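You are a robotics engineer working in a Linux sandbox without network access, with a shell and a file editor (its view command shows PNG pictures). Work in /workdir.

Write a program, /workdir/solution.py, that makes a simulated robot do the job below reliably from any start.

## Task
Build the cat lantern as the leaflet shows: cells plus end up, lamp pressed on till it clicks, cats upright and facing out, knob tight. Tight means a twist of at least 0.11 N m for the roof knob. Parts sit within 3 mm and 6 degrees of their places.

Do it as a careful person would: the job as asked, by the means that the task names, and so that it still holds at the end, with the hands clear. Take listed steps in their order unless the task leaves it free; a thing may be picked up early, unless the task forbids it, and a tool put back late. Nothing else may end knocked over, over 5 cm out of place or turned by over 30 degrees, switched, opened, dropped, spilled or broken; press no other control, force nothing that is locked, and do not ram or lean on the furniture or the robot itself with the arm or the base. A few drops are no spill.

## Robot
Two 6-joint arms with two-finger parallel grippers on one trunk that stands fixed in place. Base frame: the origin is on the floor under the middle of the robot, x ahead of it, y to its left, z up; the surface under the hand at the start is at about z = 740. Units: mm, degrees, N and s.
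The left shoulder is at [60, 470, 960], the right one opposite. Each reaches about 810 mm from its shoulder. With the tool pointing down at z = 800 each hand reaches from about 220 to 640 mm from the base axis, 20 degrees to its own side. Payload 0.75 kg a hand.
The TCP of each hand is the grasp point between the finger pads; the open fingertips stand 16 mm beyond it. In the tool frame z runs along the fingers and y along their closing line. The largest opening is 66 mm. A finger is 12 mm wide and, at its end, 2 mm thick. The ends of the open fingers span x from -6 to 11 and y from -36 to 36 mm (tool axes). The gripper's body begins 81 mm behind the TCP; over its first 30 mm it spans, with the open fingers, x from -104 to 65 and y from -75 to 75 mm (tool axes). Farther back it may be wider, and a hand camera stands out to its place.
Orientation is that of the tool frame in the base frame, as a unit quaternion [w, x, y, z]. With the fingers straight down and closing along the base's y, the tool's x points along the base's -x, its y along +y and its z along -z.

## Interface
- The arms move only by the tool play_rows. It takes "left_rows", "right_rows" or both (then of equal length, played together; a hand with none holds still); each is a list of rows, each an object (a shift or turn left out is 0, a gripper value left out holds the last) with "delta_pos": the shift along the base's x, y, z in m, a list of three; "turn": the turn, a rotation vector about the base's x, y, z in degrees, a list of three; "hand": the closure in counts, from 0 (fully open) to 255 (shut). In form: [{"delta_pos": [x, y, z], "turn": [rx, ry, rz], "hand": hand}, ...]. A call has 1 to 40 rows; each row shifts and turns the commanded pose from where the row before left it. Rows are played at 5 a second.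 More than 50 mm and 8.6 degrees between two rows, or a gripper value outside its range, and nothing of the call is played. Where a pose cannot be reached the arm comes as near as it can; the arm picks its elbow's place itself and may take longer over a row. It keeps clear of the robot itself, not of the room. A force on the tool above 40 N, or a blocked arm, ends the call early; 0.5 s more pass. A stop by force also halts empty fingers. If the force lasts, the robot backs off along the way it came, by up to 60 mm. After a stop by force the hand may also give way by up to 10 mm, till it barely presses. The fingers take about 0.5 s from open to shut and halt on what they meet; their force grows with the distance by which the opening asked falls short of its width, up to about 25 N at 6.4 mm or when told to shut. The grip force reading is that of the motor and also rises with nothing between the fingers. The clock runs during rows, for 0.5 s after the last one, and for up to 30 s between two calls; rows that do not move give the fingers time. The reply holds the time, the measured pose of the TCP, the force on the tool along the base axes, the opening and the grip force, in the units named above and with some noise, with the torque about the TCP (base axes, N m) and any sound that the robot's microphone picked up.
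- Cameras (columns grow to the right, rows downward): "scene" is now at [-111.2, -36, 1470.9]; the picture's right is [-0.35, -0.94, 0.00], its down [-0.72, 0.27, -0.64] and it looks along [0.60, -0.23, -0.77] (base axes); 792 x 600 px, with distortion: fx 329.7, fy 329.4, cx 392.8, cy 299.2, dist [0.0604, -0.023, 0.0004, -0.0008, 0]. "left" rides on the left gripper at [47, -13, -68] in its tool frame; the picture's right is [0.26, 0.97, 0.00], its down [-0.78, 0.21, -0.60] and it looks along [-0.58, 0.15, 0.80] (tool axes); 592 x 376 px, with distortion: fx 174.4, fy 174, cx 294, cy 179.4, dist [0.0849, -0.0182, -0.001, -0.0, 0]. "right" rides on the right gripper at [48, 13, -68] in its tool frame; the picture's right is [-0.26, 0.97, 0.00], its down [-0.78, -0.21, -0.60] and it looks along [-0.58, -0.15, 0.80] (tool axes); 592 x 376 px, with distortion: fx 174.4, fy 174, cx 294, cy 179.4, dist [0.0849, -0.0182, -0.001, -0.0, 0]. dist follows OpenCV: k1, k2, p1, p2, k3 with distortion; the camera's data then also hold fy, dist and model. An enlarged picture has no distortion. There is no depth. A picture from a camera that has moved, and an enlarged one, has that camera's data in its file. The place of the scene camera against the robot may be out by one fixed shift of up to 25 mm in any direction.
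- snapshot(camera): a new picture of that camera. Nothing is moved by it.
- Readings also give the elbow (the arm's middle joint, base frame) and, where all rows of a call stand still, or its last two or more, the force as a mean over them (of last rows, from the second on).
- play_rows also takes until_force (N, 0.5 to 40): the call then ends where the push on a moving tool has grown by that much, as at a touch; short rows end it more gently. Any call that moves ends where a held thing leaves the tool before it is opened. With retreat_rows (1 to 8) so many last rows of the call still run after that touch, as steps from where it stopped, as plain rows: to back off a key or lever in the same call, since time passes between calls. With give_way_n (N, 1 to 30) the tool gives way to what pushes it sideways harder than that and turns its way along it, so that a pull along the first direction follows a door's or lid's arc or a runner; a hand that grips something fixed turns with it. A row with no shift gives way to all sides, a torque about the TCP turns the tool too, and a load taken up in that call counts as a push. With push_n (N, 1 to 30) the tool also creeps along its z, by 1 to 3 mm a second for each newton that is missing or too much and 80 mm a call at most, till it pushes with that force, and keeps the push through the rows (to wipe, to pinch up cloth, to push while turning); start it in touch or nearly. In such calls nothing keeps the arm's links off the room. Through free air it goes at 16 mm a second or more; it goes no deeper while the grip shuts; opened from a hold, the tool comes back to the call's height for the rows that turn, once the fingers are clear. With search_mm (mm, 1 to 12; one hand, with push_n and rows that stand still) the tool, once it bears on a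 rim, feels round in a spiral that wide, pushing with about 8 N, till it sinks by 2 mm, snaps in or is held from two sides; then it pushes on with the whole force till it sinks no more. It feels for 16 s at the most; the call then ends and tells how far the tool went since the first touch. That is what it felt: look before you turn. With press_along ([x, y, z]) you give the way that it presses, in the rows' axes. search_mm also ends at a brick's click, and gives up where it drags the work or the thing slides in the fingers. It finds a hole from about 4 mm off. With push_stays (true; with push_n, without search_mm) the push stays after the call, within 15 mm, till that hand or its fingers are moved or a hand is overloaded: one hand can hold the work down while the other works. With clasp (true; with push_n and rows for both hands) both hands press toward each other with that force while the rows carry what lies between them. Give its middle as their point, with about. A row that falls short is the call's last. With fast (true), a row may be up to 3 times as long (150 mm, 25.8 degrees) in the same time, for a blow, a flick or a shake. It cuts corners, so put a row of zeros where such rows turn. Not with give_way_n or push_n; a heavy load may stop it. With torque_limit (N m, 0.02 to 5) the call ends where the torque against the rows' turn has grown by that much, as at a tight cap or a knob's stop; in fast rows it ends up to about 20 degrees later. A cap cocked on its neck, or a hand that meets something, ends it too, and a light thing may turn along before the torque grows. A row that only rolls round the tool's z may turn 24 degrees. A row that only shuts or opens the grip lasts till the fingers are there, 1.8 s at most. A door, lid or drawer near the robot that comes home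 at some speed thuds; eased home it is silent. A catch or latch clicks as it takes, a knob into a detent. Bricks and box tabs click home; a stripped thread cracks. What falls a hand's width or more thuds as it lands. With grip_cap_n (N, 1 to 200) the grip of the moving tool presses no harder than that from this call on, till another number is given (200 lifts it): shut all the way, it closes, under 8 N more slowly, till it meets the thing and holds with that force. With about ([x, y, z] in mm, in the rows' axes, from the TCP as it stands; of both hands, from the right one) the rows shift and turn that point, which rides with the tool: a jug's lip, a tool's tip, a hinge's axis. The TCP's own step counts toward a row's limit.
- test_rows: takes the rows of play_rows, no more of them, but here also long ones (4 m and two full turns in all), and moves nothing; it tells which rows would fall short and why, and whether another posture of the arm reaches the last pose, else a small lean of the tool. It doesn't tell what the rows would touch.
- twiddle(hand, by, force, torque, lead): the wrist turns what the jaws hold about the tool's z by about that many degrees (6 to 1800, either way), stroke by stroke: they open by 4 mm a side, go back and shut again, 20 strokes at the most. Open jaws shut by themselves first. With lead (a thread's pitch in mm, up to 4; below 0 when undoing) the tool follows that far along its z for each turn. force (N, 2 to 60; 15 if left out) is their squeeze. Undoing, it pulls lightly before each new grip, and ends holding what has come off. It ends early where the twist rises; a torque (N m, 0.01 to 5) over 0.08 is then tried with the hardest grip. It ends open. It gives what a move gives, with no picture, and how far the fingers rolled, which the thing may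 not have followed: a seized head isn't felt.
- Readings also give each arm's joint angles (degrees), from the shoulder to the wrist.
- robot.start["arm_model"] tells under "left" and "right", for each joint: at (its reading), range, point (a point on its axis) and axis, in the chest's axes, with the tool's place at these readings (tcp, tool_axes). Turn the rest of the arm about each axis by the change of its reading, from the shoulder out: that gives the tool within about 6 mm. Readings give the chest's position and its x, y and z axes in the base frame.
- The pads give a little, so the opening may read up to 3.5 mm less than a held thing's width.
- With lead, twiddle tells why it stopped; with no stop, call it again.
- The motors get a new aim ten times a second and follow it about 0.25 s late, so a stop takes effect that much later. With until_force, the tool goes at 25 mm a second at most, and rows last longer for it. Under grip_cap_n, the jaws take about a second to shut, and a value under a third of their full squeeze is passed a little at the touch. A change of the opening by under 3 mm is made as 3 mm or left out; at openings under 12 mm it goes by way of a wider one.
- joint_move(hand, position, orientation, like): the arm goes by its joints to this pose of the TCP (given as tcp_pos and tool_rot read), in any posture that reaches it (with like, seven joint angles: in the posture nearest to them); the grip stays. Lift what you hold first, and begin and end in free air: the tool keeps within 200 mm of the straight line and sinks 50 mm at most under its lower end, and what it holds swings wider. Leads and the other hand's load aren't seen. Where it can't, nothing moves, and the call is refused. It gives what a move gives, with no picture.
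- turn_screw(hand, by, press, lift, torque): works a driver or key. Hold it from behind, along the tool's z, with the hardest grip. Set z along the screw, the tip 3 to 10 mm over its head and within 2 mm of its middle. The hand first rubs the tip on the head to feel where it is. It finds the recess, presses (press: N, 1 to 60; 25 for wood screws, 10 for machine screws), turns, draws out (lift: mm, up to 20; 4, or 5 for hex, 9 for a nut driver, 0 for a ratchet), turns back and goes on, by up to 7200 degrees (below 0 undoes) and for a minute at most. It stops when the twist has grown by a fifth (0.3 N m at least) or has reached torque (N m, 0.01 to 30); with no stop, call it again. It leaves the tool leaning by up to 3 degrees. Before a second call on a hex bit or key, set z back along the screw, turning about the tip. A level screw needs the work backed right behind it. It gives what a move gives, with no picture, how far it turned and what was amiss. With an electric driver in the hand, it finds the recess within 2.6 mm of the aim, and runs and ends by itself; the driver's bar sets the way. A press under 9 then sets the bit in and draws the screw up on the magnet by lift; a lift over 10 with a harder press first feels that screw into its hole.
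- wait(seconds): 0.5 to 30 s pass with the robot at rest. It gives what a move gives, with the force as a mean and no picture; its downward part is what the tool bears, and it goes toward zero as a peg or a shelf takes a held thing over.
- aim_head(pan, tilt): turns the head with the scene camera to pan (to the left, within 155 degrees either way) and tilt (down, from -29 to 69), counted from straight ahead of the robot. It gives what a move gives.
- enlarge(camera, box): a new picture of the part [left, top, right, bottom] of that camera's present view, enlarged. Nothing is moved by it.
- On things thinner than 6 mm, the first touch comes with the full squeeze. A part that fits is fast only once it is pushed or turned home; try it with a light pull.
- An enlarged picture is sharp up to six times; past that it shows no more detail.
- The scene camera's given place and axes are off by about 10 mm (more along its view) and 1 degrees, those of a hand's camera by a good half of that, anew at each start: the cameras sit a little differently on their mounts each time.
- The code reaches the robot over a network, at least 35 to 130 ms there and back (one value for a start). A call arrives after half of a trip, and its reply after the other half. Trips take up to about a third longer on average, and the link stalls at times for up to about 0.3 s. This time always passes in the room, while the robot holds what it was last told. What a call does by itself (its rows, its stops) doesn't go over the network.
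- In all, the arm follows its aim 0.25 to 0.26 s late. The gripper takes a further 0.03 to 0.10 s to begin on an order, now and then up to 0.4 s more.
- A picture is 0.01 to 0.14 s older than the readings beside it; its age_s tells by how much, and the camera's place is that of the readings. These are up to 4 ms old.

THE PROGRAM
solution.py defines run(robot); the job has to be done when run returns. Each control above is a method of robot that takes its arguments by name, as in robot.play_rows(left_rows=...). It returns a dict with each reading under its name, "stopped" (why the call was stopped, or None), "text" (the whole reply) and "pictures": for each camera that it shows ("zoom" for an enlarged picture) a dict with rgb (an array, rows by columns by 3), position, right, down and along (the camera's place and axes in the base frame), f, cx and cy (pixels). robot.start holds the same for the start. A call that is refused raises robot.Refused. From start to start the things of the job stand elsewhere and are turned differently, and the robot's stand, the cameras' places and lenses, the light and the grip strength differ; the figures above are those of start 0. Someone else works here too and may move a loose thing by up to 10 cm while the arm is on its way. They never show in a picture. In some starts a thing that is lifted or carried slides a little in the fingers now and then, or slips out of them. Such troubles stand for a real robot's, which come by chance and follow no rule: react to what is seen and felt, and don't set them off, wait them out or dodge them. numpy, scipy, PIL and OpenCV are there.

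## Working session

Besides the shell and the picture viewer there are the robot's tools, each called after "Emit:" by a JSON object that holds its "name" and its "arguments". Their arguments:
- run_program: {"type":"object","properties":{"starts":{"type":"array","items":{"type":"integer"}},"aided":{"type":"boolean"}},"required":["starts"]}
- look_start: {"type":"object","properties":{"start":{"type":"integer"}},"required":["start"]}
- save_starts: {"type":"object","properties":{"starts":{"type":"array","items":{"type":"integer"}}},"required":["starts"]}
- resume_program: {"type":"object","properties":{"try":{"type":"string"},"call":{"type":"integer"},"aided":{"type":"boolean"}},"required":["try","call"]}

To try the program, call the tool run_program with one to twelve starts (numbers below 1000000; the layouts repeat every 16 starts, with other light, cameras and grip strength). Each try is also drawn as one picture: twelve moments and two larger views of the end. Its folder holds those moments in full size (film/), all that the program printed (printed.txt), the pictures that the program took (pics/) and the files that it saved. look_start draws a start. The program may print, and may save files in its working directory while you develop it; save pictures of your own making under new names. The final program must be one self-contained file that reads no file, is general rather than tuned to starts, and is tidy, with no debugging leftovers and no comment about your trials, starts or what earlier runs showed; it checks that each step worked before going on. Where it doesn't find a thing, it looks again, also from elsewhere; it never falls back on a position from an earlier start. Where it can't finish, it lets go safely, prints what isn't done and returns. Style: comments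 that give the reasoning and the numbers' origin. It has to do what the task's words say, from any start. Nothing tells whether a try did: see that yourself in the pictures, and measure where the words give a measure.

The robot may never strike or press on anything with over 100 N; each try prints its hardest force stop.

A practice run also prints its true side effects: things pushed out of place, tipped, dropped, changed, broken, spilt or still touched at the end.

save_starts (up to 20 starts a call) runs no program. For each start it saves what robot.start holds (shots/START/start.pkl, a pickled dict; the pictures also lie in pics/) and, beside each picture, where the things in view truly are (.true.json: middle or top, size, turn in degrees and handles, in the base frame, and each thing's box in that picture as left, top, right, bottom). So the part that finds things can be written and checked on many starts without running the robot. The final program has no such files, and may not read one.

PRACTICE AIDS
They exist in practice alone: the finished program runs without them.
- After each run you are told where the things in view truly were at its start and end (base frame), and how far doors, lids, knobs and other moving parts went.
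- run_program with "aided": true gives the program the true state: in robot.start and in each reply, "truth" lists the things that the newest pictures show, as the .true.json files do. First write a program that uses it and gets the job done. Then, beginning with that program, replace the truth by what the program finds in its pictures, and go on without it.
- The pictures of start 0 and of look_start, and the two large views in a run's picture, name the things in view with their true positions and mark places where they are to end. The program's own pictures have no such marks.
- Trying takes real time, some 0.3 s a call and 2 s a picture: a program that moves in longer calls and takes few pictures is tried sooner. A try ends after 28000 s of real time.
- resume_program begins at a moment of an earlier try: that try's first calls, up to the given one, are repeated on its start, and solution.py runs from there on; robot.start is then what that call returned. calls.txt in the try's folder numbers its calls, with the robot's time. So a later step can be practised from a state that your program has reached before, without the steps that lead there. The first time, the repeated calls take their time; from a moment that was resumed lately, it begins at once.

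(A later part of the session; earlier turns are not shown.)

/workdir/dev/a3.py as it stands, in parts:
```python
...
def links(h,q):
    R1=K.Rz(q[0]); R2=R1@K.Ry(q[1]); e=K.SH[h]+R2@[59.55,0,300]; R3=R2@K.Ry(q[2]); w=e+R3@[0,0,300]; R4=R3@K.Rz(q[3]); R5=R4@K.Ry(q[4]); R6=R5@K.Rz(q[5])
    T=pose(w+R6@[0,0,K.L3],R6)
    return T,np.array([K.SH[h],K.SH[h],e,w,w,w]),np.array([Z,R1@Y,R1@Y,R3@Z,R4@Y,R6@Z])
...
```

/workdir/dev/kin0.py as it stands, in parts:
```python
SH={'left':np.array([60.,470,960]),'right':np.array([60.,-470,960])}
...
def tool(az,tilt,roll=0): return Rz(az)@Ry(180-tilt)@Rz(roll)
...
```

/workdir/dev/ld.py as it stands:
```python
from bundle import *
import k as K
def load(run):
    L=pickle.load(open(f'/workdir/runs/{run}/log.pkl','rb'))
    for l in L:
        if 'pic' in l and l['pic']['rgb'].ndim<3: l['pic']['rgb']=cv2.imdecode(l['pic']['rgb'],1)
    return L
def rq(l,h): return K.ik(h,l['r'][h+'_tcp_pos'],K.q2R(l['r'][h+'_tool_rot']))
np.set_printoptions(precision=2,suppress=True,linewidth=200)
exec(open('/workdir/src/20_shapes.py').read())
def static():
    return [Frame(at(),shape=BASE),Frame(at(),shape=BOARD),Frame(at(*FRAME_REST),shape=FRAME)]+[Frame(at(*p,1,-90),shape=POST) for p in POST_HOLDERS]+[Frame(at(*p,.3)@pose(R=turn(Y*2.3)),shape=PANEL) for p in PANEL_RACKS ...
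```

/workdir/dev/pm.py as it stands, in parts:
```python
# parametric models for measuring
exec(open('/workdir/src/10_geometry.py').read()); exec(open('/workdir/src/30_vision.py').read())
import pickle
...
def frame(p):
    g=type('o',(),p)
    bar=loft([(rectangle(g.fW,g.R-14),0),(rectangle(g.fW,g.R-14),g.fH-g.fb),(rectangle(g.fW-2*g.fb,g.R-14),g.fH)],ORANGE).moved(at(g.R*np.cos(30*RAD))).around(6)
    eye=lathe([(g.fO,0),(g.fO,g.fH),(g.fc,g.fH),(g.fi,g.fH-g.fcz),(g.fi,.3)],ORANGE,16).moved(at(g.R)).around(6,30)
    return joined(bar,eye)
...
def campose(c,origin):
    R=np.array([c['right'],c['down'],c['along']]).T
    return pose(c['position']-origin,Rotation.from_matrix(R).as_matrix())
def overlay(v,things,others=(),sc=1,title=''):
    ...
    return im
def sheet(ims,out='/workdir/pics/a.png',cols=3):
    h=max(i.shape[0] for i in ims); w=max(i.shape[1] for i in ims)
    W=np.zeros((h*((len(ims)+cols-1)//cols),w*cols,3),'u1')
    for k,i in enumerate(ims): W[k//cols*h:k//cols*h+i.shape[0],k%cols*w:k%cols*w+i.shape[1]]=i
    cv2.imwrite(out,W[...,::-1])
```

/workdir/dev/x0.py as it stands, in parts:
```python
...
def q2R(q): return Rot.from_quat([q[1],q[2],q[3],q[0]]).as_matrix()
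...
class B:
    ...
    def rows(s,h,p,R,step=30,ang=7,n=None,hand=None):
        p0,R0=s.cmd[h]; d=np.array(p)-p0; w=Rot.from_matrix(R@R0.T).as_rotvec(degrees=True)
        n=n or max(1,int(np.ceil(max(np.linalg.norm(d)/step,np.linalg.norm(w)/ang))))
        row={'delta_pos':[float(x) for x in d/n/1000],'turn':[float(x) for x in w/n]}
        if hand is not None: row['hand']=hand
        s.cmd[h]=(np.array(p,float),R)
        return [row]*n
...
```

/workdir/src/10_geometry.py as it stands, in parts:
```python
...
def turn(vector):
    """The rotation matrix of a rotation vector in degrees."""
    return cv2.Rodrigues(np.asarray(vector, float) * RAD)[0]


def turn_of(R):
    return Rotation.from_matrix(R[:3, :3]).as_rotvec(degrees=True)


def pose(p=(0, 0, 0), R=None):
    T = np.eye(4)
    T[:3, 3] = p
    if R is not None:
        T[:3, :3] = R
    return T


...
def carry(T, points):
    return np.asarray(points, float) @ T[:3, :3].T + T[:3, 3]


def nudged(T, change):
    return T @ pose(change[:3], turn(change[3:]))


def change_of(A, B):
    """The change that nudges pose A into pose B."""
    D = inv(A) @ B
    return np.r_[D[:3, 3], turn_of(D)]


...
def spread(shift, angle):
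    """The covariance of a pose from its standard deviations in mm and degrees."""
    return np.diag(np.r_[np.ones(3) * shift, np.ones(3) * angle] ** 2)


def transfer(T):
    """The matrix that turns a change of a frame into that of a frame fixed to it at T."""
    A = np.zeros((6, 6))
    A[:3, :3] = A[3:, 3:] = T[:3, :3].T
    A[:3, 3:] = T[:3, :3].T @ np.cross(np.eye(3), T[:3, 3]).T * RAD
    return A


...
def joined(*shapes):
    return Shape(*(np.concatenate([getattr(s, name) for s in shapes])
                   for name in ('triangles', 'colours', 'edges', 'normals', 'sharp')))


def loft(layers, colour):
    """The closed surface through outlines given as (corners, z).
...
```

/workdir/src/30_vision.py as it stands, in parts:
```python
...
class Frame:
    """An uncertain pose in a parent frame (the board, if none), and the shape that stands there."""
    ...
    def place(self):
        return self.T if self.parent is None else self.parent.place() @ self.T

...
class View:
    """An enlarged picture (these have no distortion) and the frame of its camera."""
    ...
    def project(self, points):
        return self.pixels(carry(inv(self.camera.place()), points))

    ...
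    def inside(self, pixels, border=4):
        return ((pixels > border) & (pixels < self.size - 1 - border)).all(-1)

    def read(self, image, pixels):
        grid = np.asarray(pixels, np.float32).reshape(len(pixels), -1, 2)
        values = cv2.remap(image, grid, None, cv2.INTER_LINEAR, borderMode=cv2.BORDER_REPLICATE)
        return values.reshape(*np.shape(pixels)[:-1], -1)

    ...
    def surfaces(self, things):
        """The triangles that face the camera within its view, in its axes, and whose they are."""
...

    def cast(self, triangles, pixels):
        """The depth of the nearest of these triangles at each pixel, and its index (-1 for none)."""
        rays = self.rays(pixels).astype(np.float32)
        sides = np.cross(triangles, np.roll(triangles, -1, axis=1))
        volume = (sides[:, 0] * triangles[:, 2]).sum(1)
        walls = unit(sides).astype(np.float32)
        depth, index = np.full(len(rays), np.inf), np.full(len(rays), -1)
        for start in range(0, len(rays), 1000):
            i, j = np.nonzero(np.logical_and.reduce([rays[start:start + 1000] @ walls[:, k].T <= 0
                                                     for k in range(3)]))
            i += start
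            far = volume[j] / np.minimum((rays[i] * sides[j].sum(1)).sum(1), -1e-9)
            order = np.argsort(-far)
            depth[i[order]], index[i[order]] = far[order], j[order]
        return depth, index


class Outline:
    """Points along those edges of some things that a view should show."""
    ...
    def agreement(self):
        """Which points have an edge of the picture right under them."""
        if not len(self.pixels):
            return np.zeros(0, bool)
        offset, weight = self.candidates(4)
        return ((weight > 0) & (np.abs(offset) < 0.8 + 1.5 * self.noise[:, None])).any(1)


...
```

```bash
cd /workdir
cat > src/40_arm.py <<'E'
# ---------------------------------------------------------------- kinematics
# Lengths as in robot.start["arm_model"].  Joints: waist, shoulder, elbow, forearm roll, wrist
# pitch, wrist roll.  The limits keep some degrees from the joints' ends, from a straight elbow
# (11 degrees) and from a straight wrist, where the robot's own solver might change posture.

UPPER_ARM, FOREARM, HAND = np.array([59.55, 0, 300]), 300, 199.744
LOWEST = np.array([-120, -60, 26, -160, 10, -168])
HIGHEST = np.array([120, 66, 160, 160, 120, 168])


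def about(axis, angle):
    """Rotation matrices about the coordinate axis 0, 1 or 2, for any number of angles."""
    c, s = np.cos(np.asarray(angle) * RAD), np.sin(np.asarray(angle) * RAD)
    R = np.zeros(c.shape + (3, 3))
    i, j = (axis + 1) % 3, (axis + 2) % 3
    R[..., axis, axis], R[..., i, i], R[..., j, j], R[..., i, j], R[..., j, i] = 1, c, c, -s, s
    return R


def chain(q):
    """The tool's pose in the shoulder's frame, and a point and the axis of each joint."""
    R = [about(2, q[0])]
    for axis, angle in zip((1, 1, 2, 1, 2), q[1:]):
        R.append(R[-1] @ about(axis, angle))
    elbow = R[1] @ UPPER_ARM
    wrist = elbow + R[2][:, 2] * FOREARM
    points = np.array([0 * Z, 0 * Z, elbow, wrist, wrist, wrist])
    axes = np.array([r[:, k] for r, k in zip(R, (2, 1, 1, 2, 1, 2))])
    return pose(wrist + R[5][:, 2] * HAND, R[5]), points, axes


def leverage(q, point):
    """How a point on the tool shifts (mm) and turns (degrees) with a degree of each joint: 6 x 6."""
    _, points, axes = chain(q)
    return np.c_[np.cross(axes, point - points) * RAD, axes].T


def joints_for(T):
    """The joints, elbow up, that give these tool poses; a straight elbow where out of reach."""
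    wrist = T[..., :3, 3] - T[..., :3, 2] * HAND
    upper, crank = norm(UPPER_ARM), np.arctan2(UPPER_ARM[0], UPPER_ARM[2])
    bend = np.arccos(np.clip(((wrist ** 2).sum(-1) - upper ** 2 - FOREARM ** 2) / (2 * upper * FOREARM), -1, 1))
    lean = (np.arctan2(norm(wrist[..., :2], axis=-1), wrist[..., 2])
            - np.arctan2(FOREARM * np.sin(bend), upper + FOREARM * np.cos(bend)))
    waist = np.arctan2(wrist[..., 1], wrist[..., 0])
    M = np.swapaxes(about(2, waist / RAD) @ about(1, (lean + bend) / RAD), -1, -2) @ T[..., :3, :3]
    return np.stack([waist, lean - crank, bend + crank, np.arctan2(M[..., 1, 2], M[..., 0, 2]),
                     np.arccos(np.clip(M[..., 2, 2], -1, 1)), np.arctan2(M[..., 2, 1], -M[..., 2, 0])], -1) / RAD


def room_in_joints(q):
    return np.minimum(q - LOWEST, HIGHEST - q).min(-1)


def weight_on_joints(q):
    """The torques (N m) of the arm's own weight, from the masses of a ViperX 300's links."""
    T, points, axes = chain(q)
    elbow, wrist = points[2:4]
    masses = ((1, 0.79, 0.68 * elbow), (2, 0.32, elbow + 0.35 * (wrist - elbow)),
              (3, 0.41, elbow + 0.84 * (wrist - elbow)), (4, 0.115, wrist + 45 * T[:3, 2]),
              (5, 0.6, wrist + 120 * T[:3, 2] - 12 * T[:3, 0]))
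    return sum(kg * 0.00981 * (np.cross(Z, middle - points) * axes).sum(1) * (np.arange(6) <= link)
               for link, kg, middle in masses)
E
cd dev; cat > a6.py <<'E'
from ld import *
exec(open('/workdir/src/40_arm.py').read())
from scipy.optimize import least_squares
def rd(r,h):
    q=np.delete(r[h+'_joint angles'],2)*([-1,1,1,-1,1,-1] if h=='left' else 1)
    T=pose(np.array(r[h+'_tcp_pos'])-K.SH[h],K.q2R(r[h+'_tool_rot']))
    A=chain(q)[0]; J=leverage(q,A[:3,3]); e=np.r_[T[:3,3]-A[:3,3],turn_of(T[:3,:3]@A[:3,:3].T)]
    W=1/np.array([.06]*3+[.06]*3)**2
    dq=np.linalg.solve(J.T*W@J+np.eye(6)/.04**2,J.T*W@e); 
    q=q+dq
    tau=J.T@np.r_[np.array(r[h+'_ft_force'])/RAD/1000,r[h+'_torque']]
    return q,tau,e
for run in ('005_start10','005_start7'):
  L=load(run)
  for h in('right','left'):
    R=[l for l in L if 'cmd' in l and l['h']==h]
    D=[rd(l['r'],h) for l in R]; Q=np.array([d[0] for d in D]); TA=np.array([d[1] for d in D]); print('e',np.std([d[2] for d in D],0))
    G=np.array([weight_on_joints(q) for q in Q])
    def res(x,raw=False):
        Qc=np.array([joints_for(pose(l['cmd'][0]+x[:3]-K.SH[h],l['cmd'][1]@turn(x[3:6]))) for l in R])
        e=Q-Qc-x[6:12]*G-x[12:18]*TA
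        return e if raw else np.r_[e.ravel()/.05,x/np.r_[[5]*3,[2]*3,[2]*6,[2]*6]]
    s=least_squares(res,np.zeros(18),loss='soft_l1'); x=s.x; e=res(x,True)
    print(run,h,'d',x[:6],'sag',x[6:12].round(3),'c',x[12:18].round(3),'rms',e.std(0),np.median(np.abs(e),0))
    dq=np.diff(Q,axis=0,prepend=Q[:1]); 
    for j in range(6):
        m=np.abs(dq[:,j])>1.5
        f=-TA[m,j]*np.sign(dq[m,j]); print('  joint',j,'fric %.3f +- %.3f'%(np.median(f),f.std()), 'corr with load %.2f'%np.corrcoef(f,np.abs(G[m,j])+1e-9*np.random.rand(m.sum()))[0,1])
    if run=='005_start10' and h=='right':
        for i in range(len(R)):
            if R[i]['tag'] in('step','wait'): print(dq[i],TA[i],e[i])
E
sed -i 's/precision=2/precision=3/' ld.py; python a6.py
```

```text
e [0.245 0.245 0.308 0.06  0.062 0.075]
005_start10 right d [-0.044 -0.15   8.873 -1.055 -0.677 -0.04 ] sag [ 0.     0.089  0.061  1.448  0.979 -1.188] c [ 0.03   0.171  0.124  0.526 -0.032 -1.167] rms [0.133 0.559 0.232 0.187 0.228 0.229] [0.12  0.254 0.102 0.101 0.134 0.083]
  joint 0 fric -0.083 +- 0.603 corr with load -0.11
  joint 1 fric -0.251 +- 1.160 corr with load -0.27
  joint 2 fric 3.081 +- 1.268 corr with load -0.04
  joint 3 fric 0.140 +- 0.211 corr with load 0.16
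  joint 4 fric -1.432 +- 2.271 corr with load 0.23
  joint 5 fric 0.013 +- 0.080 corr with load 0.02
[-0.007  0.094  0.017 -0.002 -0.023  0.01 ] [ 0.39  -1.671 -0.78   0.019  0.106 -0.042] [ 0.125 -0.138 -0.099 -0.15   0.292  0.102]
[ 0.003  0.096  0.023 -0.022 -0.171  0.075] [ 0.104 -1.779 -0.842  0.139  0.12   0.073] [-0.141 -0.022 -0.072  0.052  0.133 -0.176]
[ 0.29   0.005  0.036 -0.288  0.018  0.6  ] [ 0.537 -1.401 -0.659  0.273  0.14   0.13 ] [-0.141 -0.081 -0.059 -0.022  0.162  0.001]
[ 0.222  0.014 -0.005 -0.191 -0.007  0.433] [-0.42  -1.668 -1.134  0.048 -0.09   0.106] [-0.168 -0.022 -0.004  0.191  0.155 -0.084]
[ 0.213  0.012 -0.003 -0.232 -0.006  0.465] [-0.919 -1.518 -0.786 -0.093  0.107  0.055] [-0.218 -0.038 -0.046  0.319  0.16  -0.169]
[ 0.313  0.039  0.014 -0.268 -0.091  0.432] [-0.202 -1.699 -0.658  0.068  0.204  0.077] [-0.203  0.028 -0.041  0.252  0.075 -0.201]
[ 0.001  0.117 -0.036 -0.01  -0.011 -0.024] [ 0.259 -1.126  0.408 -0.     0.64  -0.03 ] [ 0.061  0.05  -0.216 -0.01   0.075  0.14 ]
[-0.152 -0.057  0.028  0.177  0.037 -0.418] [ 0.489 -0.542  1.191 -0.008  0.859 -0.077] [ 0.18  -0.104 -0.288 -0.115  0.114  0.157]
[-0.218  0.022  0.019  0.23  -0.01  -0.488] [ 0.337 -1.304 -0.862 -0.06  -0.07  -0.096] [ 0.244  0.049 -0.016 -0.144  0.067  0.135]
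[-0.389  0.018 -0.006  0.308 -0.005 -0.601] [ 0.377 -1.419  0.062 -0.054  0.432 -0.104] [ 0.132  0.086 -0.136 -0.124  0.069  0.015]
[-0.209  0.04  -0.019  0.283 -0.018 -0.408] [ 0.615 -1.702 -0.817  0.024  0.04  -0.084] [ 0.193  0.171 -0.042 -0.166  0.027  0.117]
[-0.205 -0.041  0.04   0.211  0.027 -0.388] [ 0.306 -1.18  -0.555 -0.055  0.064 -0.098] [ 0.275  0.038 -0.029 -0.199  0.04   0.201]
[-0.214  0.02   0.018  0.282 -0.047 -0.41 ] [ 0.13  -0.964 -0.297 -0.132  0.19  -0.13 ] [ 0.343  0.016 -0.035 -0.16  -0.018  0.243]
[-0.05   0.018  0.009  0.102 -0.008 -0.08 ] [-0.353 -0.369  0.902 -0.044  0.511  0.017] [ 0.03  -0.062 -0.183  0.183 -0.    -0.153]
[ 0.071 -0.003  0.002 -0.171  0.     0.418] [-0.508 -1.561 -1.755  0.034 -0.466  0.08 ] [-0.172  0.142  0.142  0.256 -0.017 -0.15 ]
[ 0.059  0.001  0.049 -0.118 -0.068  0.185] [-0.275 -0.663 -0.715  0.031 -0.376  0.06 ] [-0.12   0.176  0.208  0.166 -0.413 -0.02 ]
[ 0.01   0.02  -0.037 -0.082  0.492  0.011] [-0.403  1.569  2.969  0.005  1.145  0.093] [-0.106 -0.    -0.138  0.124 -0.2   -0.001]
[ 0.01   0.001 -0.072 -0.017  0.194 -0.   ] [0.058 1.602 2.562 0.099 0.931 0.097] [-0.109  0.177 -0.009  0.084 -0.344 -0.026]
[ 0.024 -0.017 -0.306 -0.113  0.383  0.177] [-0.678  1.661  2.528 -0.039  0.875  0.097] [-0.063  0.329 -0.159  0.068 -0.294  0.121]
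[ 0.007  0.012 -0.198 -0.009  0.432 -0.02 ] [-0.156  1.998  2.354  0.027  0.689  0.055] [-0.072  0.462 -0.18   0.049 -0.199  0.023]
[ 0.019 -0.017 -0.002  0.016 -0.026  0.005] [-0.225  1.42   1.269  0.01   0.516  0.056] [-0.051  0.366 -0.203  0.049  0.102  0.058]
[ 0.063 -0.002 -0.023 -0.019 -0.372  0.091] [-0.348 -0.236 -1.026  0.037 -0.337  0.055] [ 0.017  0.465 -0.094 -0.01   0.032  0.178]
[-0.003  0.019  0.014 -0.01  -0.22  -0.014] [ 0.371 -1.319 -2.56   0.137 -0.98   0.036] [-0.007  0.487 -0.04  -0.099  0.121  0.171]
[ 0.017 -0.01   0.3    0.015 -0.4    0.025] [ 0.298 -1.503 -2.561  0.051 -0.942 -0.023] [ 0.011  0.325  0.113 -0.065  0.053  0.157]
[-0.003 -0.002  0.102  0.    -0.425 -0.014] [ 0.235 -1.663 -1.758 -0.015 -0.447 -0.063] [ 0.01   0.164 -0.029 -0.057 -0.028  0.128]
[-0.025 -0.009  0.127 -0.012 -0.181 -0.086] [ 0.256 -2.152 -1.924 -0.061 -0.451 -0.098] [-0.015  0.052 -0.024 -0.073  0.12   0.033]
[ 0.036  0.195  0.232  0.014 -0.509 -0.097] [ 0.264 -2.176 -1.628 -0.035 -0.269 -0.1  ] [ 0.02   0.06   0.032 -0.101 -0.055 -0.033]
[ 0.002  0.018  0.021  0.    -0.002  0.   ] [-0.164 -0.258  0.273 -0.085  0.028 -0.03 ] [ 0.035 -0.059 -0.042 -0.046 -0.377  0.016]
[ 0.011  0.009 -0.01   0.011  0.227  0.005] [-0.216  0.156  0.498 -0.082  0.016 -0.036] [ 0.048  0.068  0.063 -0.009 -0.478 -0.018]
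[-0.004  0.008 -0.13  -0.001  0.246  0.   ] [ 0.387  0.448  3.151 -0.023  1.506 -0.025] [ 0.024 -0.3    0.12  -0.022 -0.375 -0.028]
[-0.016  0.335 -0.646 -0.005  0.259 -0.001] [-0.095  0.034  2.702 -0.067  1.324 -0.014] [ 0.02  -0.223  0.049  0.015 -0.316 -0.038]
[ 0.013  0.151 -0.302  0.003  0.18   0.003] [0.225 0.427 3.072 0.023 1.475 0.005] [ 0.021 -0.467  0.223 -0.011 -0.327 -0.035]
[-0.019  0.422 -0.664  0.023  0.312  0.003] [-0.375  0.857  3.772 -0.066  1.772  0.029] [ 0.017 -0.449 -0.004  0.078 -0.202 -0.026]
[ 0.021  0.346 -0.632 -0.003  0.191  0.004] [0.197 0.29  3.199 0.063 1.601 0.041] [ 0.019 -0.338 -0.037  0.025 -0.216 -0.03 ]
[-0.008  0.006 -0.008 -0.002 -0.004 -0.002] [ 0.042 -0.09   1.093  0.071  0.661  0.061] [ 0.018  0.061 -0.312  0.001 -0.051  0.013]
[-0.027  0.022  0.357  0.001 -0.079  0.006] [-0.373 -1.344 -2.509  0.021 -0.954  0.045] [ 0.006  0.625 -0.033  0.01   0.018  0.023]
[ 0.006 -0.025  0.536  0.001 -0.238 -0.002] [-0.516 -0.14  -2.085 -0.056 -0.979  0.005] [ 0.018  0.723 -0.07   0.033 -0.022 -0.003]
[ 0.022  0.002  0.414  0.004 -0.156 -0.008] [-0.317  0.211 -2.888 -0.063 -1.502 -0.02 ] [ 0.037  0.992 -0.076  0.022  0.001 -0.018]
[ 0.019 -0.049  0.49  -0.005 -0.217 -0.   ] [ 0.166  0.92  -2.944  0.028 -1.696 -0.037] [ 0.044  1.149 -0.095 -0.049 -0.028 -0.015]
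[-0.025 -0.307  0.778 -0.007 -0.309  0.004] [-0.242  1.178 -2.948 -0.061 -1.729 -0.041] [ 0.033  1.126  0.17  -0.029 -0.146  0.006]
[ 0.023 -0.344  0.396  0.007 -0.1    0.004] [-0.424  1.425 -2.616 -0.077 -1.563 -0.009] [ 0.064  1.066  0.012 -0.032 -0.053  0.07 ]
[ 0.007 -0.029  0.065 -0.017 -0.08  -0.013] [-0.578  2.421  0.831 -0.164  0.    -0.023] [ 0.073  0.543  0.162  0.014 -0.272  0.018]
[-0.019 -0.016 -0.121  0.005 -0.009 -0.002] [ 0.009  2.122  2.224 -0.104  0.688 -0.074] [ 0.033  0.254  0.382  0.006 -0.451 -0.066]
e [0.272 0.244 0.245 0.056 0.061 0.065]
005_start10 left d [ 0.409 -0.224  4.045  0.332 -0.911 -0.029] sag [ 0.     0.036  0.134  1.157  1.527 -1.796] c [-0.007 -0.09   0.141 -0.186 -0.043  0.509] rms [0.132 0.65  0.224 0.153 0.2   0.25 ] [0.104 0.264 0.149 0.095 0.127 0.137]
  joint 0 fric 0.073 +- 0.565 corr with load -0.05
  joint 1 fric -0.117 +- 1.057 corr with load -0.38
  joint 2 fric 3.497 +- 0.903 corr with load 0.40
  joint 3 fric 0.015 +- 0.204 corr with load -0.29
  joint 4 fric -1.880 +- 1.799 corr with load 0.30
  joint 5 fric -0.000 +- 0.050 corr with load 0.17
e [0.231 0.22  0.274 0.059 0.066 0.063]
005_start7 right d [ 3.74   1.506  5.577 -0.704 -0.715  0.064] sag [-0.    -0.011  0.281  1.636  0.383 -2.477] c [ 0.14   0.247  0.133  0.37  -0.083 -0.737] rms [0.154 0.447 0.173 0.177 0.242 0.214] [0.085 0.309 0.088 0.102 0.157 0.11 ]
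  joint 0 fric 0.133 +- 0.684 corr with load -0.16
  joint 1 fric -0.419 +- 0.810 corr with load -0.67
  joint 2 fric 3.348 +- 1.074 corr with load -0.08
  joint 3 fric 0.050 +- 0.239 corr with load 0.18
  joint 4 fric -1.584 +- 1.768 corr with load -0.03
  joint 5 fric 0.006 +- 0.062 corr with load 0.34
e [0.265 0.245 0.318 0.065 0.057 0.05 ]
005_start7 left d [ 1.785 -1.706  6.747  1.13  -0.499 -0.038] sag [ 0.     0.118  0.165  1.054  0.761 -6.119] c [ 0.064 -0.305  0.085  0.403 -0.033 -1.188] rms [0.106 0.731 0.375 0.235 0.299 0.227] [0.056 0.532 0.209 0.144 0.124 0.151]
  joint 0 fric 0.180 +- 0.813 corr with load 0.13
  joint 1 fric -0.565 +- 1.634 corr with load -0.33
  joint 2 fric 4.341 +- 1.568 corr with load 0.11
  joint 3 fric 0.100 +- 0.191 corr with load 0.04
  joint 4 fric -2.511 +- 3.165 corr with load -0.01
  joint 5 fric 0.001 +- 0.049 corr with load 0.10
```

```bash
cd /workdir; cat > src/45_hand.py <<'E'
# ---------------------------------------------------------------- an arm

SAG = np.array([0, 0.13, 0.17, 0.8, 0.8, 0.8])       # degrees that a joint gives per N m
PLAY = np.array([0.2, 0.8, 0.45, 0.2, 0.22, 0.2])    # degrees that friction leaves it behind its command
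WIDEST = 66.0
# What is unknown of an arm at first: the zeros of its joints, its shoulder's place against the
# board (as far as the scene camera is off) and its camera's place on the hand.
DOUBT = np.array([0.6, 0.6, 0.6, 2.5, 2.5, 2.5, 15, 15, 5, 0.3, 0.3, 1.5, 5, 5, 5, 0.6, 0.6, 0.6])
SCATTER = spread(0.4, 0.15)                          # what a calibrated arm is still off by


def quaternion_pose(position, q):
    return pose(position, Rotation.from_quat(np.roll(q, -1)).as_matrix())


def camera_pose(picture):
    axes = np.array([picture['right'], picture['down'], picture['along']]).T
    return pose(picture['position'], Rotation.from_matrix(axes).as_matrix())


class Arm:
    """An arm, its calibration against the board, and moves that allow for its soft joints."""

    def __init__(self, robot, side):
        self.robot, self.side = robot, side
        self.sign = 1 if side == 'left' else -1
        self.shoulder = at(60, 470 * self.sign, 960)
        self.stand = self.shoulder
        self.errors, self.doubt, self.sightings = np.zeros(18), np.diag(DOUBT ** 2), []
        self.local = np.eye(4)
        self.tool = Frame(np.eye(4))
        self.lens = inv(self.reading(robot.start)) @ camera_pose(robot.start['pictures'][side])
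        self.camera = Frame(self.lens, parent=self.tool)
        self.fingers = [Frame(np.eye(4), parent=self.tool, shape=shape) for shape in FINGERS]
        self.forearm = Frame(np.eye(4), shape=LOWER_ARM)
        self.body = [*self.fingers, Frame(np.eye(4), parent=self.tool, shape=PALMS[side]), self.forearm]
        self.read(robot.start)
        self.bias, self.play = np.zeros(6), PLAY.copy()
        self.sent = chain(self.q - SAG * weight_on_joints(self.q))[0]

    def reading(self, reply):
        return quaternion_pose(reply[self.side + '_tcp_pos'], reply[self.side + '_tool_rot'])

    def read(self, reply):
        """Takes the readings.  Joint angles and tool pose are both rounded, so they are averaged."""
        q = np.delete(reply[self.side + '_joint angles'], 2) * np.array([-self.sign, 1, 1] * 2)
        q[5] *= -self.sign
        T, told = chain(q)[0], inv(self.shoulder) @ self.reading(reply)
        J = leverage(q, T[:3, 3])
        miss = np.r_[told[:3, 3] - T[:3, 3], turn_of(told @ inv(T))]
        self.q = q + np.linalg.solve(J.T @ J + 2 * np.eye(6), J.T @ miss)
        self.width = reply[self.side + '_gripper_width']
        self.force = np.array(reply[self.side + '_ft_force'])
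        self.update()

    def update(self):
        self.tool.T = self.tool_at(self.q)
        self.camera.T = nudged(self.lens, self.errors[12:])
        for finger, way in zip(self.fingers, (1, -1)):
            finger.T = at(y=way * self.width / 2)
        q = self.q + self.errors[:6]
        self.forearm.T = self.tool.T @ at(z=-HAND) @ pose(R=about(2, -q[5]) @ about(1, -q[4]))

    def base(self):
        return self.local @ nudged(self.stand, self.errors[6:12])

    def tool_at(self, q):
        """Where the tool truly is, in the board's frame, at these joint readings."""
        return self.base() @ chain(q + self.errors[:6])[0]

    def joints(self, T):
        return joints_for(inv(self.base()) @ T) - self.errors[:6]

    def camera_at(self, q):
        """The camera's pose at these readings, and how it changes with each of the errors."""
        T = chain(q + self.errors[:6])[0] @ nudged(self.lens, self.errors[12:])
        J = np.kron(np.eye(2), T[:3, :3].T) @ leverage(q + self.errors[:6], T[:3, 3])
        return nudged(self.stand, self.errors[6:12]) @ T, np.c_[J, transfer(T), np.eye(6)]

    def tool_doubt(self):
        J = transfer(inv(self.camera.T)) @ self.camera_at(self.q)[1]
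        return J @ self.doubt @ J.T + SCATTER

    def calibrate(self):
        """Adds the tool's pose as just measured, and finds the errors that explain all such poses."""
        J = transfer(self.camera.T)
        self.sightings.append((self.q, self.camera.place(), np.linalg.inv(J @ (self.tool.cov + SCATTER) @ J.T)))
        for _ in range(3):
            information, pull = np.diag(DOUBT ** -2), -self.errors / DOUBT ** 2
            for q, seen, weight in self.sightings:
                T, J = self.camera_at(q)
                miss = change_of(T, seen)
                weight = weight / (1 + miss @ weight @ miss / 12)
                information, pull = information + J.T @ weight @ J, pull + J.T @ weight @ miss
            self.doubt = np.linalg.inv(information)
            self.errors = self.errors + self.doubt @ pull
        self.local = np.eye(4)
        self.update()

    def follow(self, path, learn=True, **options):
        """Moves through these joint readings, a row for each, and returns the last reply.

        Each joint is commanded ahead by its play.  The last row takes that back: a joint
        left straining against its friction would creep on.
        """
        path = np.array([self.q, *path])
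        last = len(path) - 1
        commands = []
        for k in [*range(1, last + 1), last]:
            way = np.clip((path[min(k + 1, last)] - path[max(k - 2, 0)]) / 0.05, -1, 1)
            rest = path[k] - SAG * weight_on_joints(path[k]) + self.bias
            commands.append(rest + self.play * way)
        reply = self.send([chain(q)[0] for q in commands + [commands[-1], rest]], **options)
        if learn and not reply['stopped']:
            miss = np.clip(path[-1] - self.q, -1, 1) * (np.abs(way) > 0.9)
            self.bias += 0.55 * miss
            self.play = np.clip(self.play + 0.2 * miss * way, 0.5 * PLAY, 1.6 * PLAY)
        return reply

    def send(self, poses, **options):
        """Plays rows that take the commanded pose through these poses of the shoulder's frame."""
        rows = []
        for T in poses:
            shift, swing = T[:3, 3] - self.sent[:3, 3], turn_of(T @ inv(self.sent))
            count = int(max(norm(shift) / 49, norm(swing) / 8.5)) + 1
            rows += [{'delta_pos': (shift / count / 1000).tolist(), 'turn': (swing / count).tolist()}] * count
            self.sent = T
        for start in range(0, len(rows), 40):
            reply = self.robot.play_rows(**{self.side + '_rows': rows[start:start + 40]}, **options)
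            self.read(reply)
            if reply['stopped']:
                self.sent = chain(self.q - SAG * weight_on_joints(self.q) + self.bias)[0]
                break
        return reply

    def swing(self, stops):
        """Goes by the joints through these joint readings, nearly as fast as rows may."""
        path, q = [], self.q
        for goal in stops:
            probes = [chain(p)[0] for p in np.linspace(q, goal, 9)]
            steps = np.array([change_of(a, b) for a, b in zip(probes, probes[1:])])
            count = int(8 * max(norm(steps[:, :3], axis=1).max() / 42, norm(steps[:, 3:], axis=1).max() / 8)) + 1
            path += list(np.linspace(q, goal, count + 1)[1:])
            q = goal
        # The last two rows are halved, so that the arm does not swing past its goal.
        before = ([self.q] + path)[-2]
        return self.follow(path[:-1] + [0.4 * before + 0.6 * q, 0.1 * before + 0.9 * q, q])

    def slide(self, T, pace=15, **options):
        """Goes straight to a tool pose, by pace mm a row."""
        change = change_of(self.tool.T, T)
        count = int(max(norm(change[:3]) / pace, norm(change[3:]) / 4)) + 1
        return self.follow([self.joints(nudged(self.tool.T, change * k / count)) for k in range(1, count + 1)],
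                           **options)

    def grip(self, width):
        """Sets the opening; 0 shuts the fingers with their full force."""
        counts = int(np.clip(round(255 * (1 - width / WIDEST)), 0, 255))
        reply = self.robot.play_rows(**{self.side + '_rows': [{'hand': counts}]})
        self.read(reply)
        return reply
E
cat > src/25_gripper.py <<'E'
# ---------------------------------------------------------------- the robot's hands, in the tool's frame

def slab(x0, x1, y0, y1):
    return np.array([[x1, y1], [x0, y1], [x0, y0], [x1, y0]], float)


def box(x0, x1, y0, y1, z0, z1):
    return loft([(slab(x0, x1, y0, y1), z0), (slab(x0, x1, y0, y1), z1)], GREY)


def finger(way):
    """A finger whose pad is at y = 0, from sections (z, x from, x to, y from, y to)."""
    sections = [(-81, -17, 23, 3, 24), (-60, -26, 32, 3, 26), (16, -2, 8, 0, 2)]
    return loft([(slab(x0, x1, *sorted((way * y0, way * y1))), z) for z, x0, x1, y0, y1 in sections], GREY)


FINGERS = [finger(1), finger(-1)]
PALMS = {side: joined(box(-20, 20, -75, 75, -111, -81), box(-104, -55, -22, 22, -140, -95), box(-25, 25, -25, 25, -200, -111))
         for side in ('left', 'right')}
LOWER_ARM = box(-35, 35, -30, 30, -300, 20)
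E
cat > src/35_plan_view.py <<'E'
# ---------------------------------------------------------------- finding the board from far off

def drawn_flat(eye, things, corner, size, step):
    """The things as seen from eye, thrown onto the board's plane: rows along y, step mm a pixel."""
    image = np.zeros((size[1], size[0], 3), np.float32)
    triangles = np.concatenate([carry(t.place(), t.shape.triangles) for t in things])
    colours = np.concatenate([t.shape.colours for t in things])
    rays = triangles - eye
    shown = np.flatnonzero(((np.cross(rays[:, 0], rays[:, 1]) * rays[:, 2]).sum(1) < 0)
                           & (rays[..., 2].max(1) < -20))
    spots = (eye - rays * eye[2] / np.minimum(rays[..., 2:], -20))[..., :2]
    spots = np.round((spots - corner) / step * 16).astype(np.int32)
    for k in shown[np.argsort(triangles[shown, :, 2].mean(1))]:
        cv2.fillConvexPoly(image, spots[k], colours[k].tolist(), cv2.LINE_8, 4)
    return image


def contrast(image, valid, blur):
    """How each pixel's colour stands out from its surroundings, whatever the light."""
    weight = valid[..., None].astype(np.float32)
    level = np.log(image + 30) * weight
    around = cv2.GaussianBlur(level, (0, 0), blur) / (cv2.GaussianBlur(weight, (0, 0), blur)[..., None] + 1e-3)
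    return np.tanh(2 * (level - around)) * weight


def board_offset(view, things, covers, reach, yaws):
    """The shift and turn in the board's plane that take a camera to its place, and the match (0 to 1).

    The picture is thrown onto that plane, and a drawing of the things is slid over it.
    """
    step, half = 3, np.array([BOARD_X, BOARD_Y])
    drawing = drawn_flat(view.camera.place()[:3, 3], things, -half, 2 * half // step, step)
    pattern = contrast(drawing, drawing.any(2), 10)
    size = 2 * (half + reach) // step
    grid = np.stack([*np.meshgrid(np.arange(size[0]), np.arange(size[1])), np.zeros(size[::-1])], -1)
    grid = grid * step - [*(half + reach), 0]
    covered = view.covered(covers)
    best = (-1, None)
    for yaw in yaws:
        pixels = view.project(carry(at(yaw=yaw), grid))
        valid = view.inside(pixels) & (view.read(covered, pixels)[..., 0] == 0)
        seen = contrast(view.read(view.smooth, pixels), valid, 10)
        power = cv2.matchTemplate(np.float32(valid), (pattern ** 2).sum(2), cv2.TM_CCORR)
        clutter = cv2.matchTemplate((seen ** 2).sum(2), np.ones_like(pattern[..., 0]), cv2.TM_CCORR)
        score = cv2.matchTemplate(seen, pattern, cv2.TM_CCORR) / np.sqrt(
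            np.maximum(power, 0.2 * (pattern ** 2).sum()) * np.maximum(clutter, 1))
        _, top, _, spot = cv2.minMaxLoc(score)
        if top > best[0]:
            best = (top, inv(at(yaw=yaw) @ at(*(np.array(spot) * step - reach))))
    return best[1], best[0]
E
python - <<'E'
s=open('/workdir/src/30_vision.py').read()
s=s.replace('''    def cast(self, triangles, pixels):''','''    def covered(self, things):
        """A picture that is 1 where these things show."""
        mask = np.zeros(self.size[::-1], np.uint8)
        for corners in self.surfaces(things)[0]:
            kept = []
            for a, b in zip(corners, np.roll(corners, -1, axis=0)):
                kept += [a] if a[2] > 5 else []
                kept += [a + (b - a) * (5 - a[2]) / (b[2] - a[2])] if (a[2] > 5) != (b[2] > 5) else []
            if kept:
                cv2.fillConvexPoly(mask, np.round(self.pixels(np.array(kept))).astype(np.int32), 1)
        return mask

    def cast(self, triangles, pixels):''')
open('/workdir/src/30_vision.py','w').write(s)
E
cat > dev/all.py <<'E'
import glob,pickle,time,json,sys,os
for _f in sorted(glob.glob('/workdir/src/*.py')): exec(compile(open(_f).read(),_f,'exec'))
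np.set_printoptions(precision=2,suppress=True,linewidth=200)
def load(run):
    L=pickle.load(open(f'/workdir/runs/{run}/log.pkl','rb'))
    for l in L:
        if 'pic' in l and l['pic']['rgb'].ndim<3: l['pic']['rgb']=cv2.imdecode(l['pic']['rgb'],1)
    return L
def static():
    return [Frame(at(),shape=BOARD),Frame(at(),shape=BASE),Frame(at(*FRAME_REST),shape=FRAME)]+[Frame(at(*p,1,-90),shape=POST) for p in POST_HOLDERS]+[Frame(at(*p,.3)@pose(R=turn(Y*2.3)),shape=PANEL) for p in PANEL_RACKS]
def overlay(v,things,others=(),sc=1,title=''):
    im=cv2.resize(v.rgb.astype('u1'),None,fx=sc,fy=sc,interpolation=cv2.INTER_CUBIC)
    o=Outline(v,list(things),list(others),most=3000); ok=o.agreement()
    for q,a in zip(o.pixels,ok):
        cv2.circle(im,tuple(np.round(((q+.5)*sc-.5)*8).astype(int)),6,(0,255,0) if a else (255,0,255),-1,cv2.LINE_AA,3)
    cv2.putText(im,title,(3,14),0,.5,(0,255,255),1)
    return im
def sheet(ims,out='/workdir/pics/a.png',cols=3):
    h=max(i.shape[0] for i in ims); w=max(i.shape[1] for i in ims)
    W=np.zeros((h*((len(ims)+cols-1)//cols),w*cols,3),'u1')
    for k,i in enumerate(ims): W[k//cols*h:k//cols*h+i.shape[0],k%cols*w:k%cols*w+i.shape[1]]=i
    cv2.imwrite(out,W[...,::-1])
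class Fake:
    def __init__(s,n): s.start=pickle.load(open(f'/workdir/shots/{n}/start.pkl','rb'))
POST00={0:(382,42),1:(482,-8),2:(482,42),3:(432,92),4:(482,42),5:(382,-58),6:(482,-8),7:(432,-108),8:(432,42),9:(382,-58),10:(382,92),11:(432,-8),12:(432,92),13:(432,-8),14:(482,-58),15:(432,92)}
def origin(n): return np.array([POST00[n%16][0]+8,POST00[n%16][1]-122,754.])
E
cd dev; cat > b1.py <<'E'
from all import *
L=load('005_start10'); print([(i,l['tag'],l.get('cam')) for i,l in enumerate(L) if 'pic' in l])
S=static()
# scene camera on all saved starts
for n in range(16):
    p=Fake(n).start['pictures']['scene']; cam=Frame(at(-430,100,-754)@camera_pose(p)); v=View(p,cam)
    t=time.time(); D,sc=board_offset(v,S,[],210,(-8,-4,0,4,8)); cam.T=D@cam.T
    O=camera_pose(p)@inv(cam.T)
    print(n,'%.2f %.2f'%(sc,time.time()-t),O[:3,3]-origin(n),turn_of(O))
E
python b1.py
```

```text
[(4, 'cal', 'right'), (6, 'cal', 'right'), (8, 'cal', 'right'), (10, 'cal', 'right'), (12, 'cal', 'right'), (14, 'cal', 'right'), (16, 'cal', 'right'), (18, 'cal', 'right'), (20, 'cal', 'right'), (22, 'cal', 'right'), (24, 'cal', 'right'), (26, 'cal', 'right'), (28, 'cal', 'right'), (30, 'cal', 'right'), (32, 'cal', 'right'), (34, 'cal', 'right'), (36, 'cal', 'right'), (38, 'cal', 'right'), (40, 'cal', 'right'), (42, 'cal', 'right'), (44, 'cal', 'right'), (46, 'cal', 'right'), (48, 'cal', 'right'), (50, 'cal', 'right'), (52, 'cal', 'right'), (54, 'cal', 'right'), (57, 'f0', 'right'), (59, 'wait', 'right'), (61, 'step', 'right'), (63, 'step', 'right'), (65, 'step', 'right'), (67, 'step', 'right'), (69, 'step', 'right'), (71, 'step', 'right'), (73, 'step', 'right'), (75, 'step', 'right'), (77, 'step', 'right'), (79, 'step', 'right'), (81, 'step', 'right'), (83, 'step', 'right'), (85, 'step', 'right'),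 (87, 'step', 'right'), (89, 'step', 'right'), (91, 'step', 'right'), (93, 'step', 'right'), (95, 'step', 'right'), (97, 'step', 'right'), (99, 'step', 'right'), (101, 'step', 'right'), (103, 'step', 'right'), (105, 'step', 'right'), (107, 'step', 'right'), (109, 'step', 'right'), (111, 'step', 'right'), (113, 'step', 'right'), (115, 'step', 'right'), (117, 'step', 'right'), (119, 'step', 'right'), (121, 'step', 'right'), (123, 'step', 'right'), (125, 'step', 'right'), (127, 'step', 'right'), (129, 'step', 'right'), (131, 'step', 'right'), (133, 'step', 'right'), (135, 'step', 'right'), (137, 'step', 'right'), (139, 'step', 'right'), (141, 'step', 'right'), (143, 'step', 'right'), (146, 'fing0', 'right'), (147, 'fingz0', 'right'), (149, 'fing64', 'right'), (150, 'fingz64', 'right'), (152, 'fing128', 'right'), (153, 'fingz128', 'right'), (155, 'fing192', 'right'), (156, 'fingz192', 'right'), (158, 'fing230', 'right'), (159, 'fingz230', 'right'), (161, 'fing255', 'right'), (162, 'fingz255', 'right'), (164, 'fing0', 'right'), (165, 'fingz0', 'right'), (168, 'cal', 'left'), (170, 'cal', 'left'), (172, 'cal', 'left'), (174, 'cal', 'left'), (176, 'cal', 'left'), (178, 'cal', 'left'), (180, 'cal', 'left'), (182, 'cal', 'left'), (184, 'cal', 'left'), (186, 'cal', 'left'), (188, 'cal', 'left'), (190, 'cal', 'left'), (192, 'cal', 'left'), (194, 'cal', 'left'), (196, 'cal', 'left'), (198, 'cal', 'left'), (200, 'cal', 'left'), (202, 'cal', 'left'), (204, 'cal', 'left'), (206, 'cal', 'left'), (208, 'cal', 'left'), (210, 'cal', 'left'), (212, 'cal', 'left'), (214, 'cal', 'left'), (216, 'cal', 'left'), (218, 'cal', 'left'), (221, 'f0', 'left'), (224, 'fing0', 'left'), (225, 'fingz0', 'left'), (227, 'fing64', 'left'), (228, 'fingz64', 'left'), (230, 'fing128', 'left'), (231, 'fingz128',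 'left'), (233, 'fing192', 'left'), (234, 'fingz192', 'left'), (236, 'fing230', 'left'), (237, 'fingz230', 'left'), (239, 'fing255', 'left'), (240, 'fingz255', 'left'), (242, 'fing0', 'left'), (243, 'fingz0', 'left')]
0 0.56 0.17 [-5.  4.  0.] [0. 0. 0.]
1 0.45 0.13 [-24. -48.  -0.] [0. 0. 0.]
2 0.60 0.13 [9. 7. 0.] [0. 0. 0.]
3 0.58 0.13 [-4. -1. -0.] [0. 0. 0.]
4 0.58 0.14 [ 12. -20.   0.] [0. 0. 0.]
5 0.54 0.14 [22.  2. -0.] [0. 0. 0.]
6 0.42 0.15 [-0. 18.  0.] [0. 0. 0.]
7 0.53 0.13 [ 20. -26.  -0.] [0. 0. 0.]
8 0.60 0.13 [  2. -17.   0.] [0. 0. 0.]
9 0.52 0.13 [25. -4. -0.] [0. 0. 0.]
10 0.55 0.14 [-20.  -4.  -0.] [0. 0. 0.]
11 0.56 0.13 [6.28 4.8  0.  ] [ 0. -0. -4.]
12 0.51 0.14 [ 8. 17.  0.] [0. 0. 0.]
13 0.57 0.14 [20. -9.  0.] [0. 0. 0.]
14 0.52 0.14 [15. -4.  0.] [0. 0. 0.]
15 0.50 0.13 [-16.  35.   0.] [0. 0. 0.]
```

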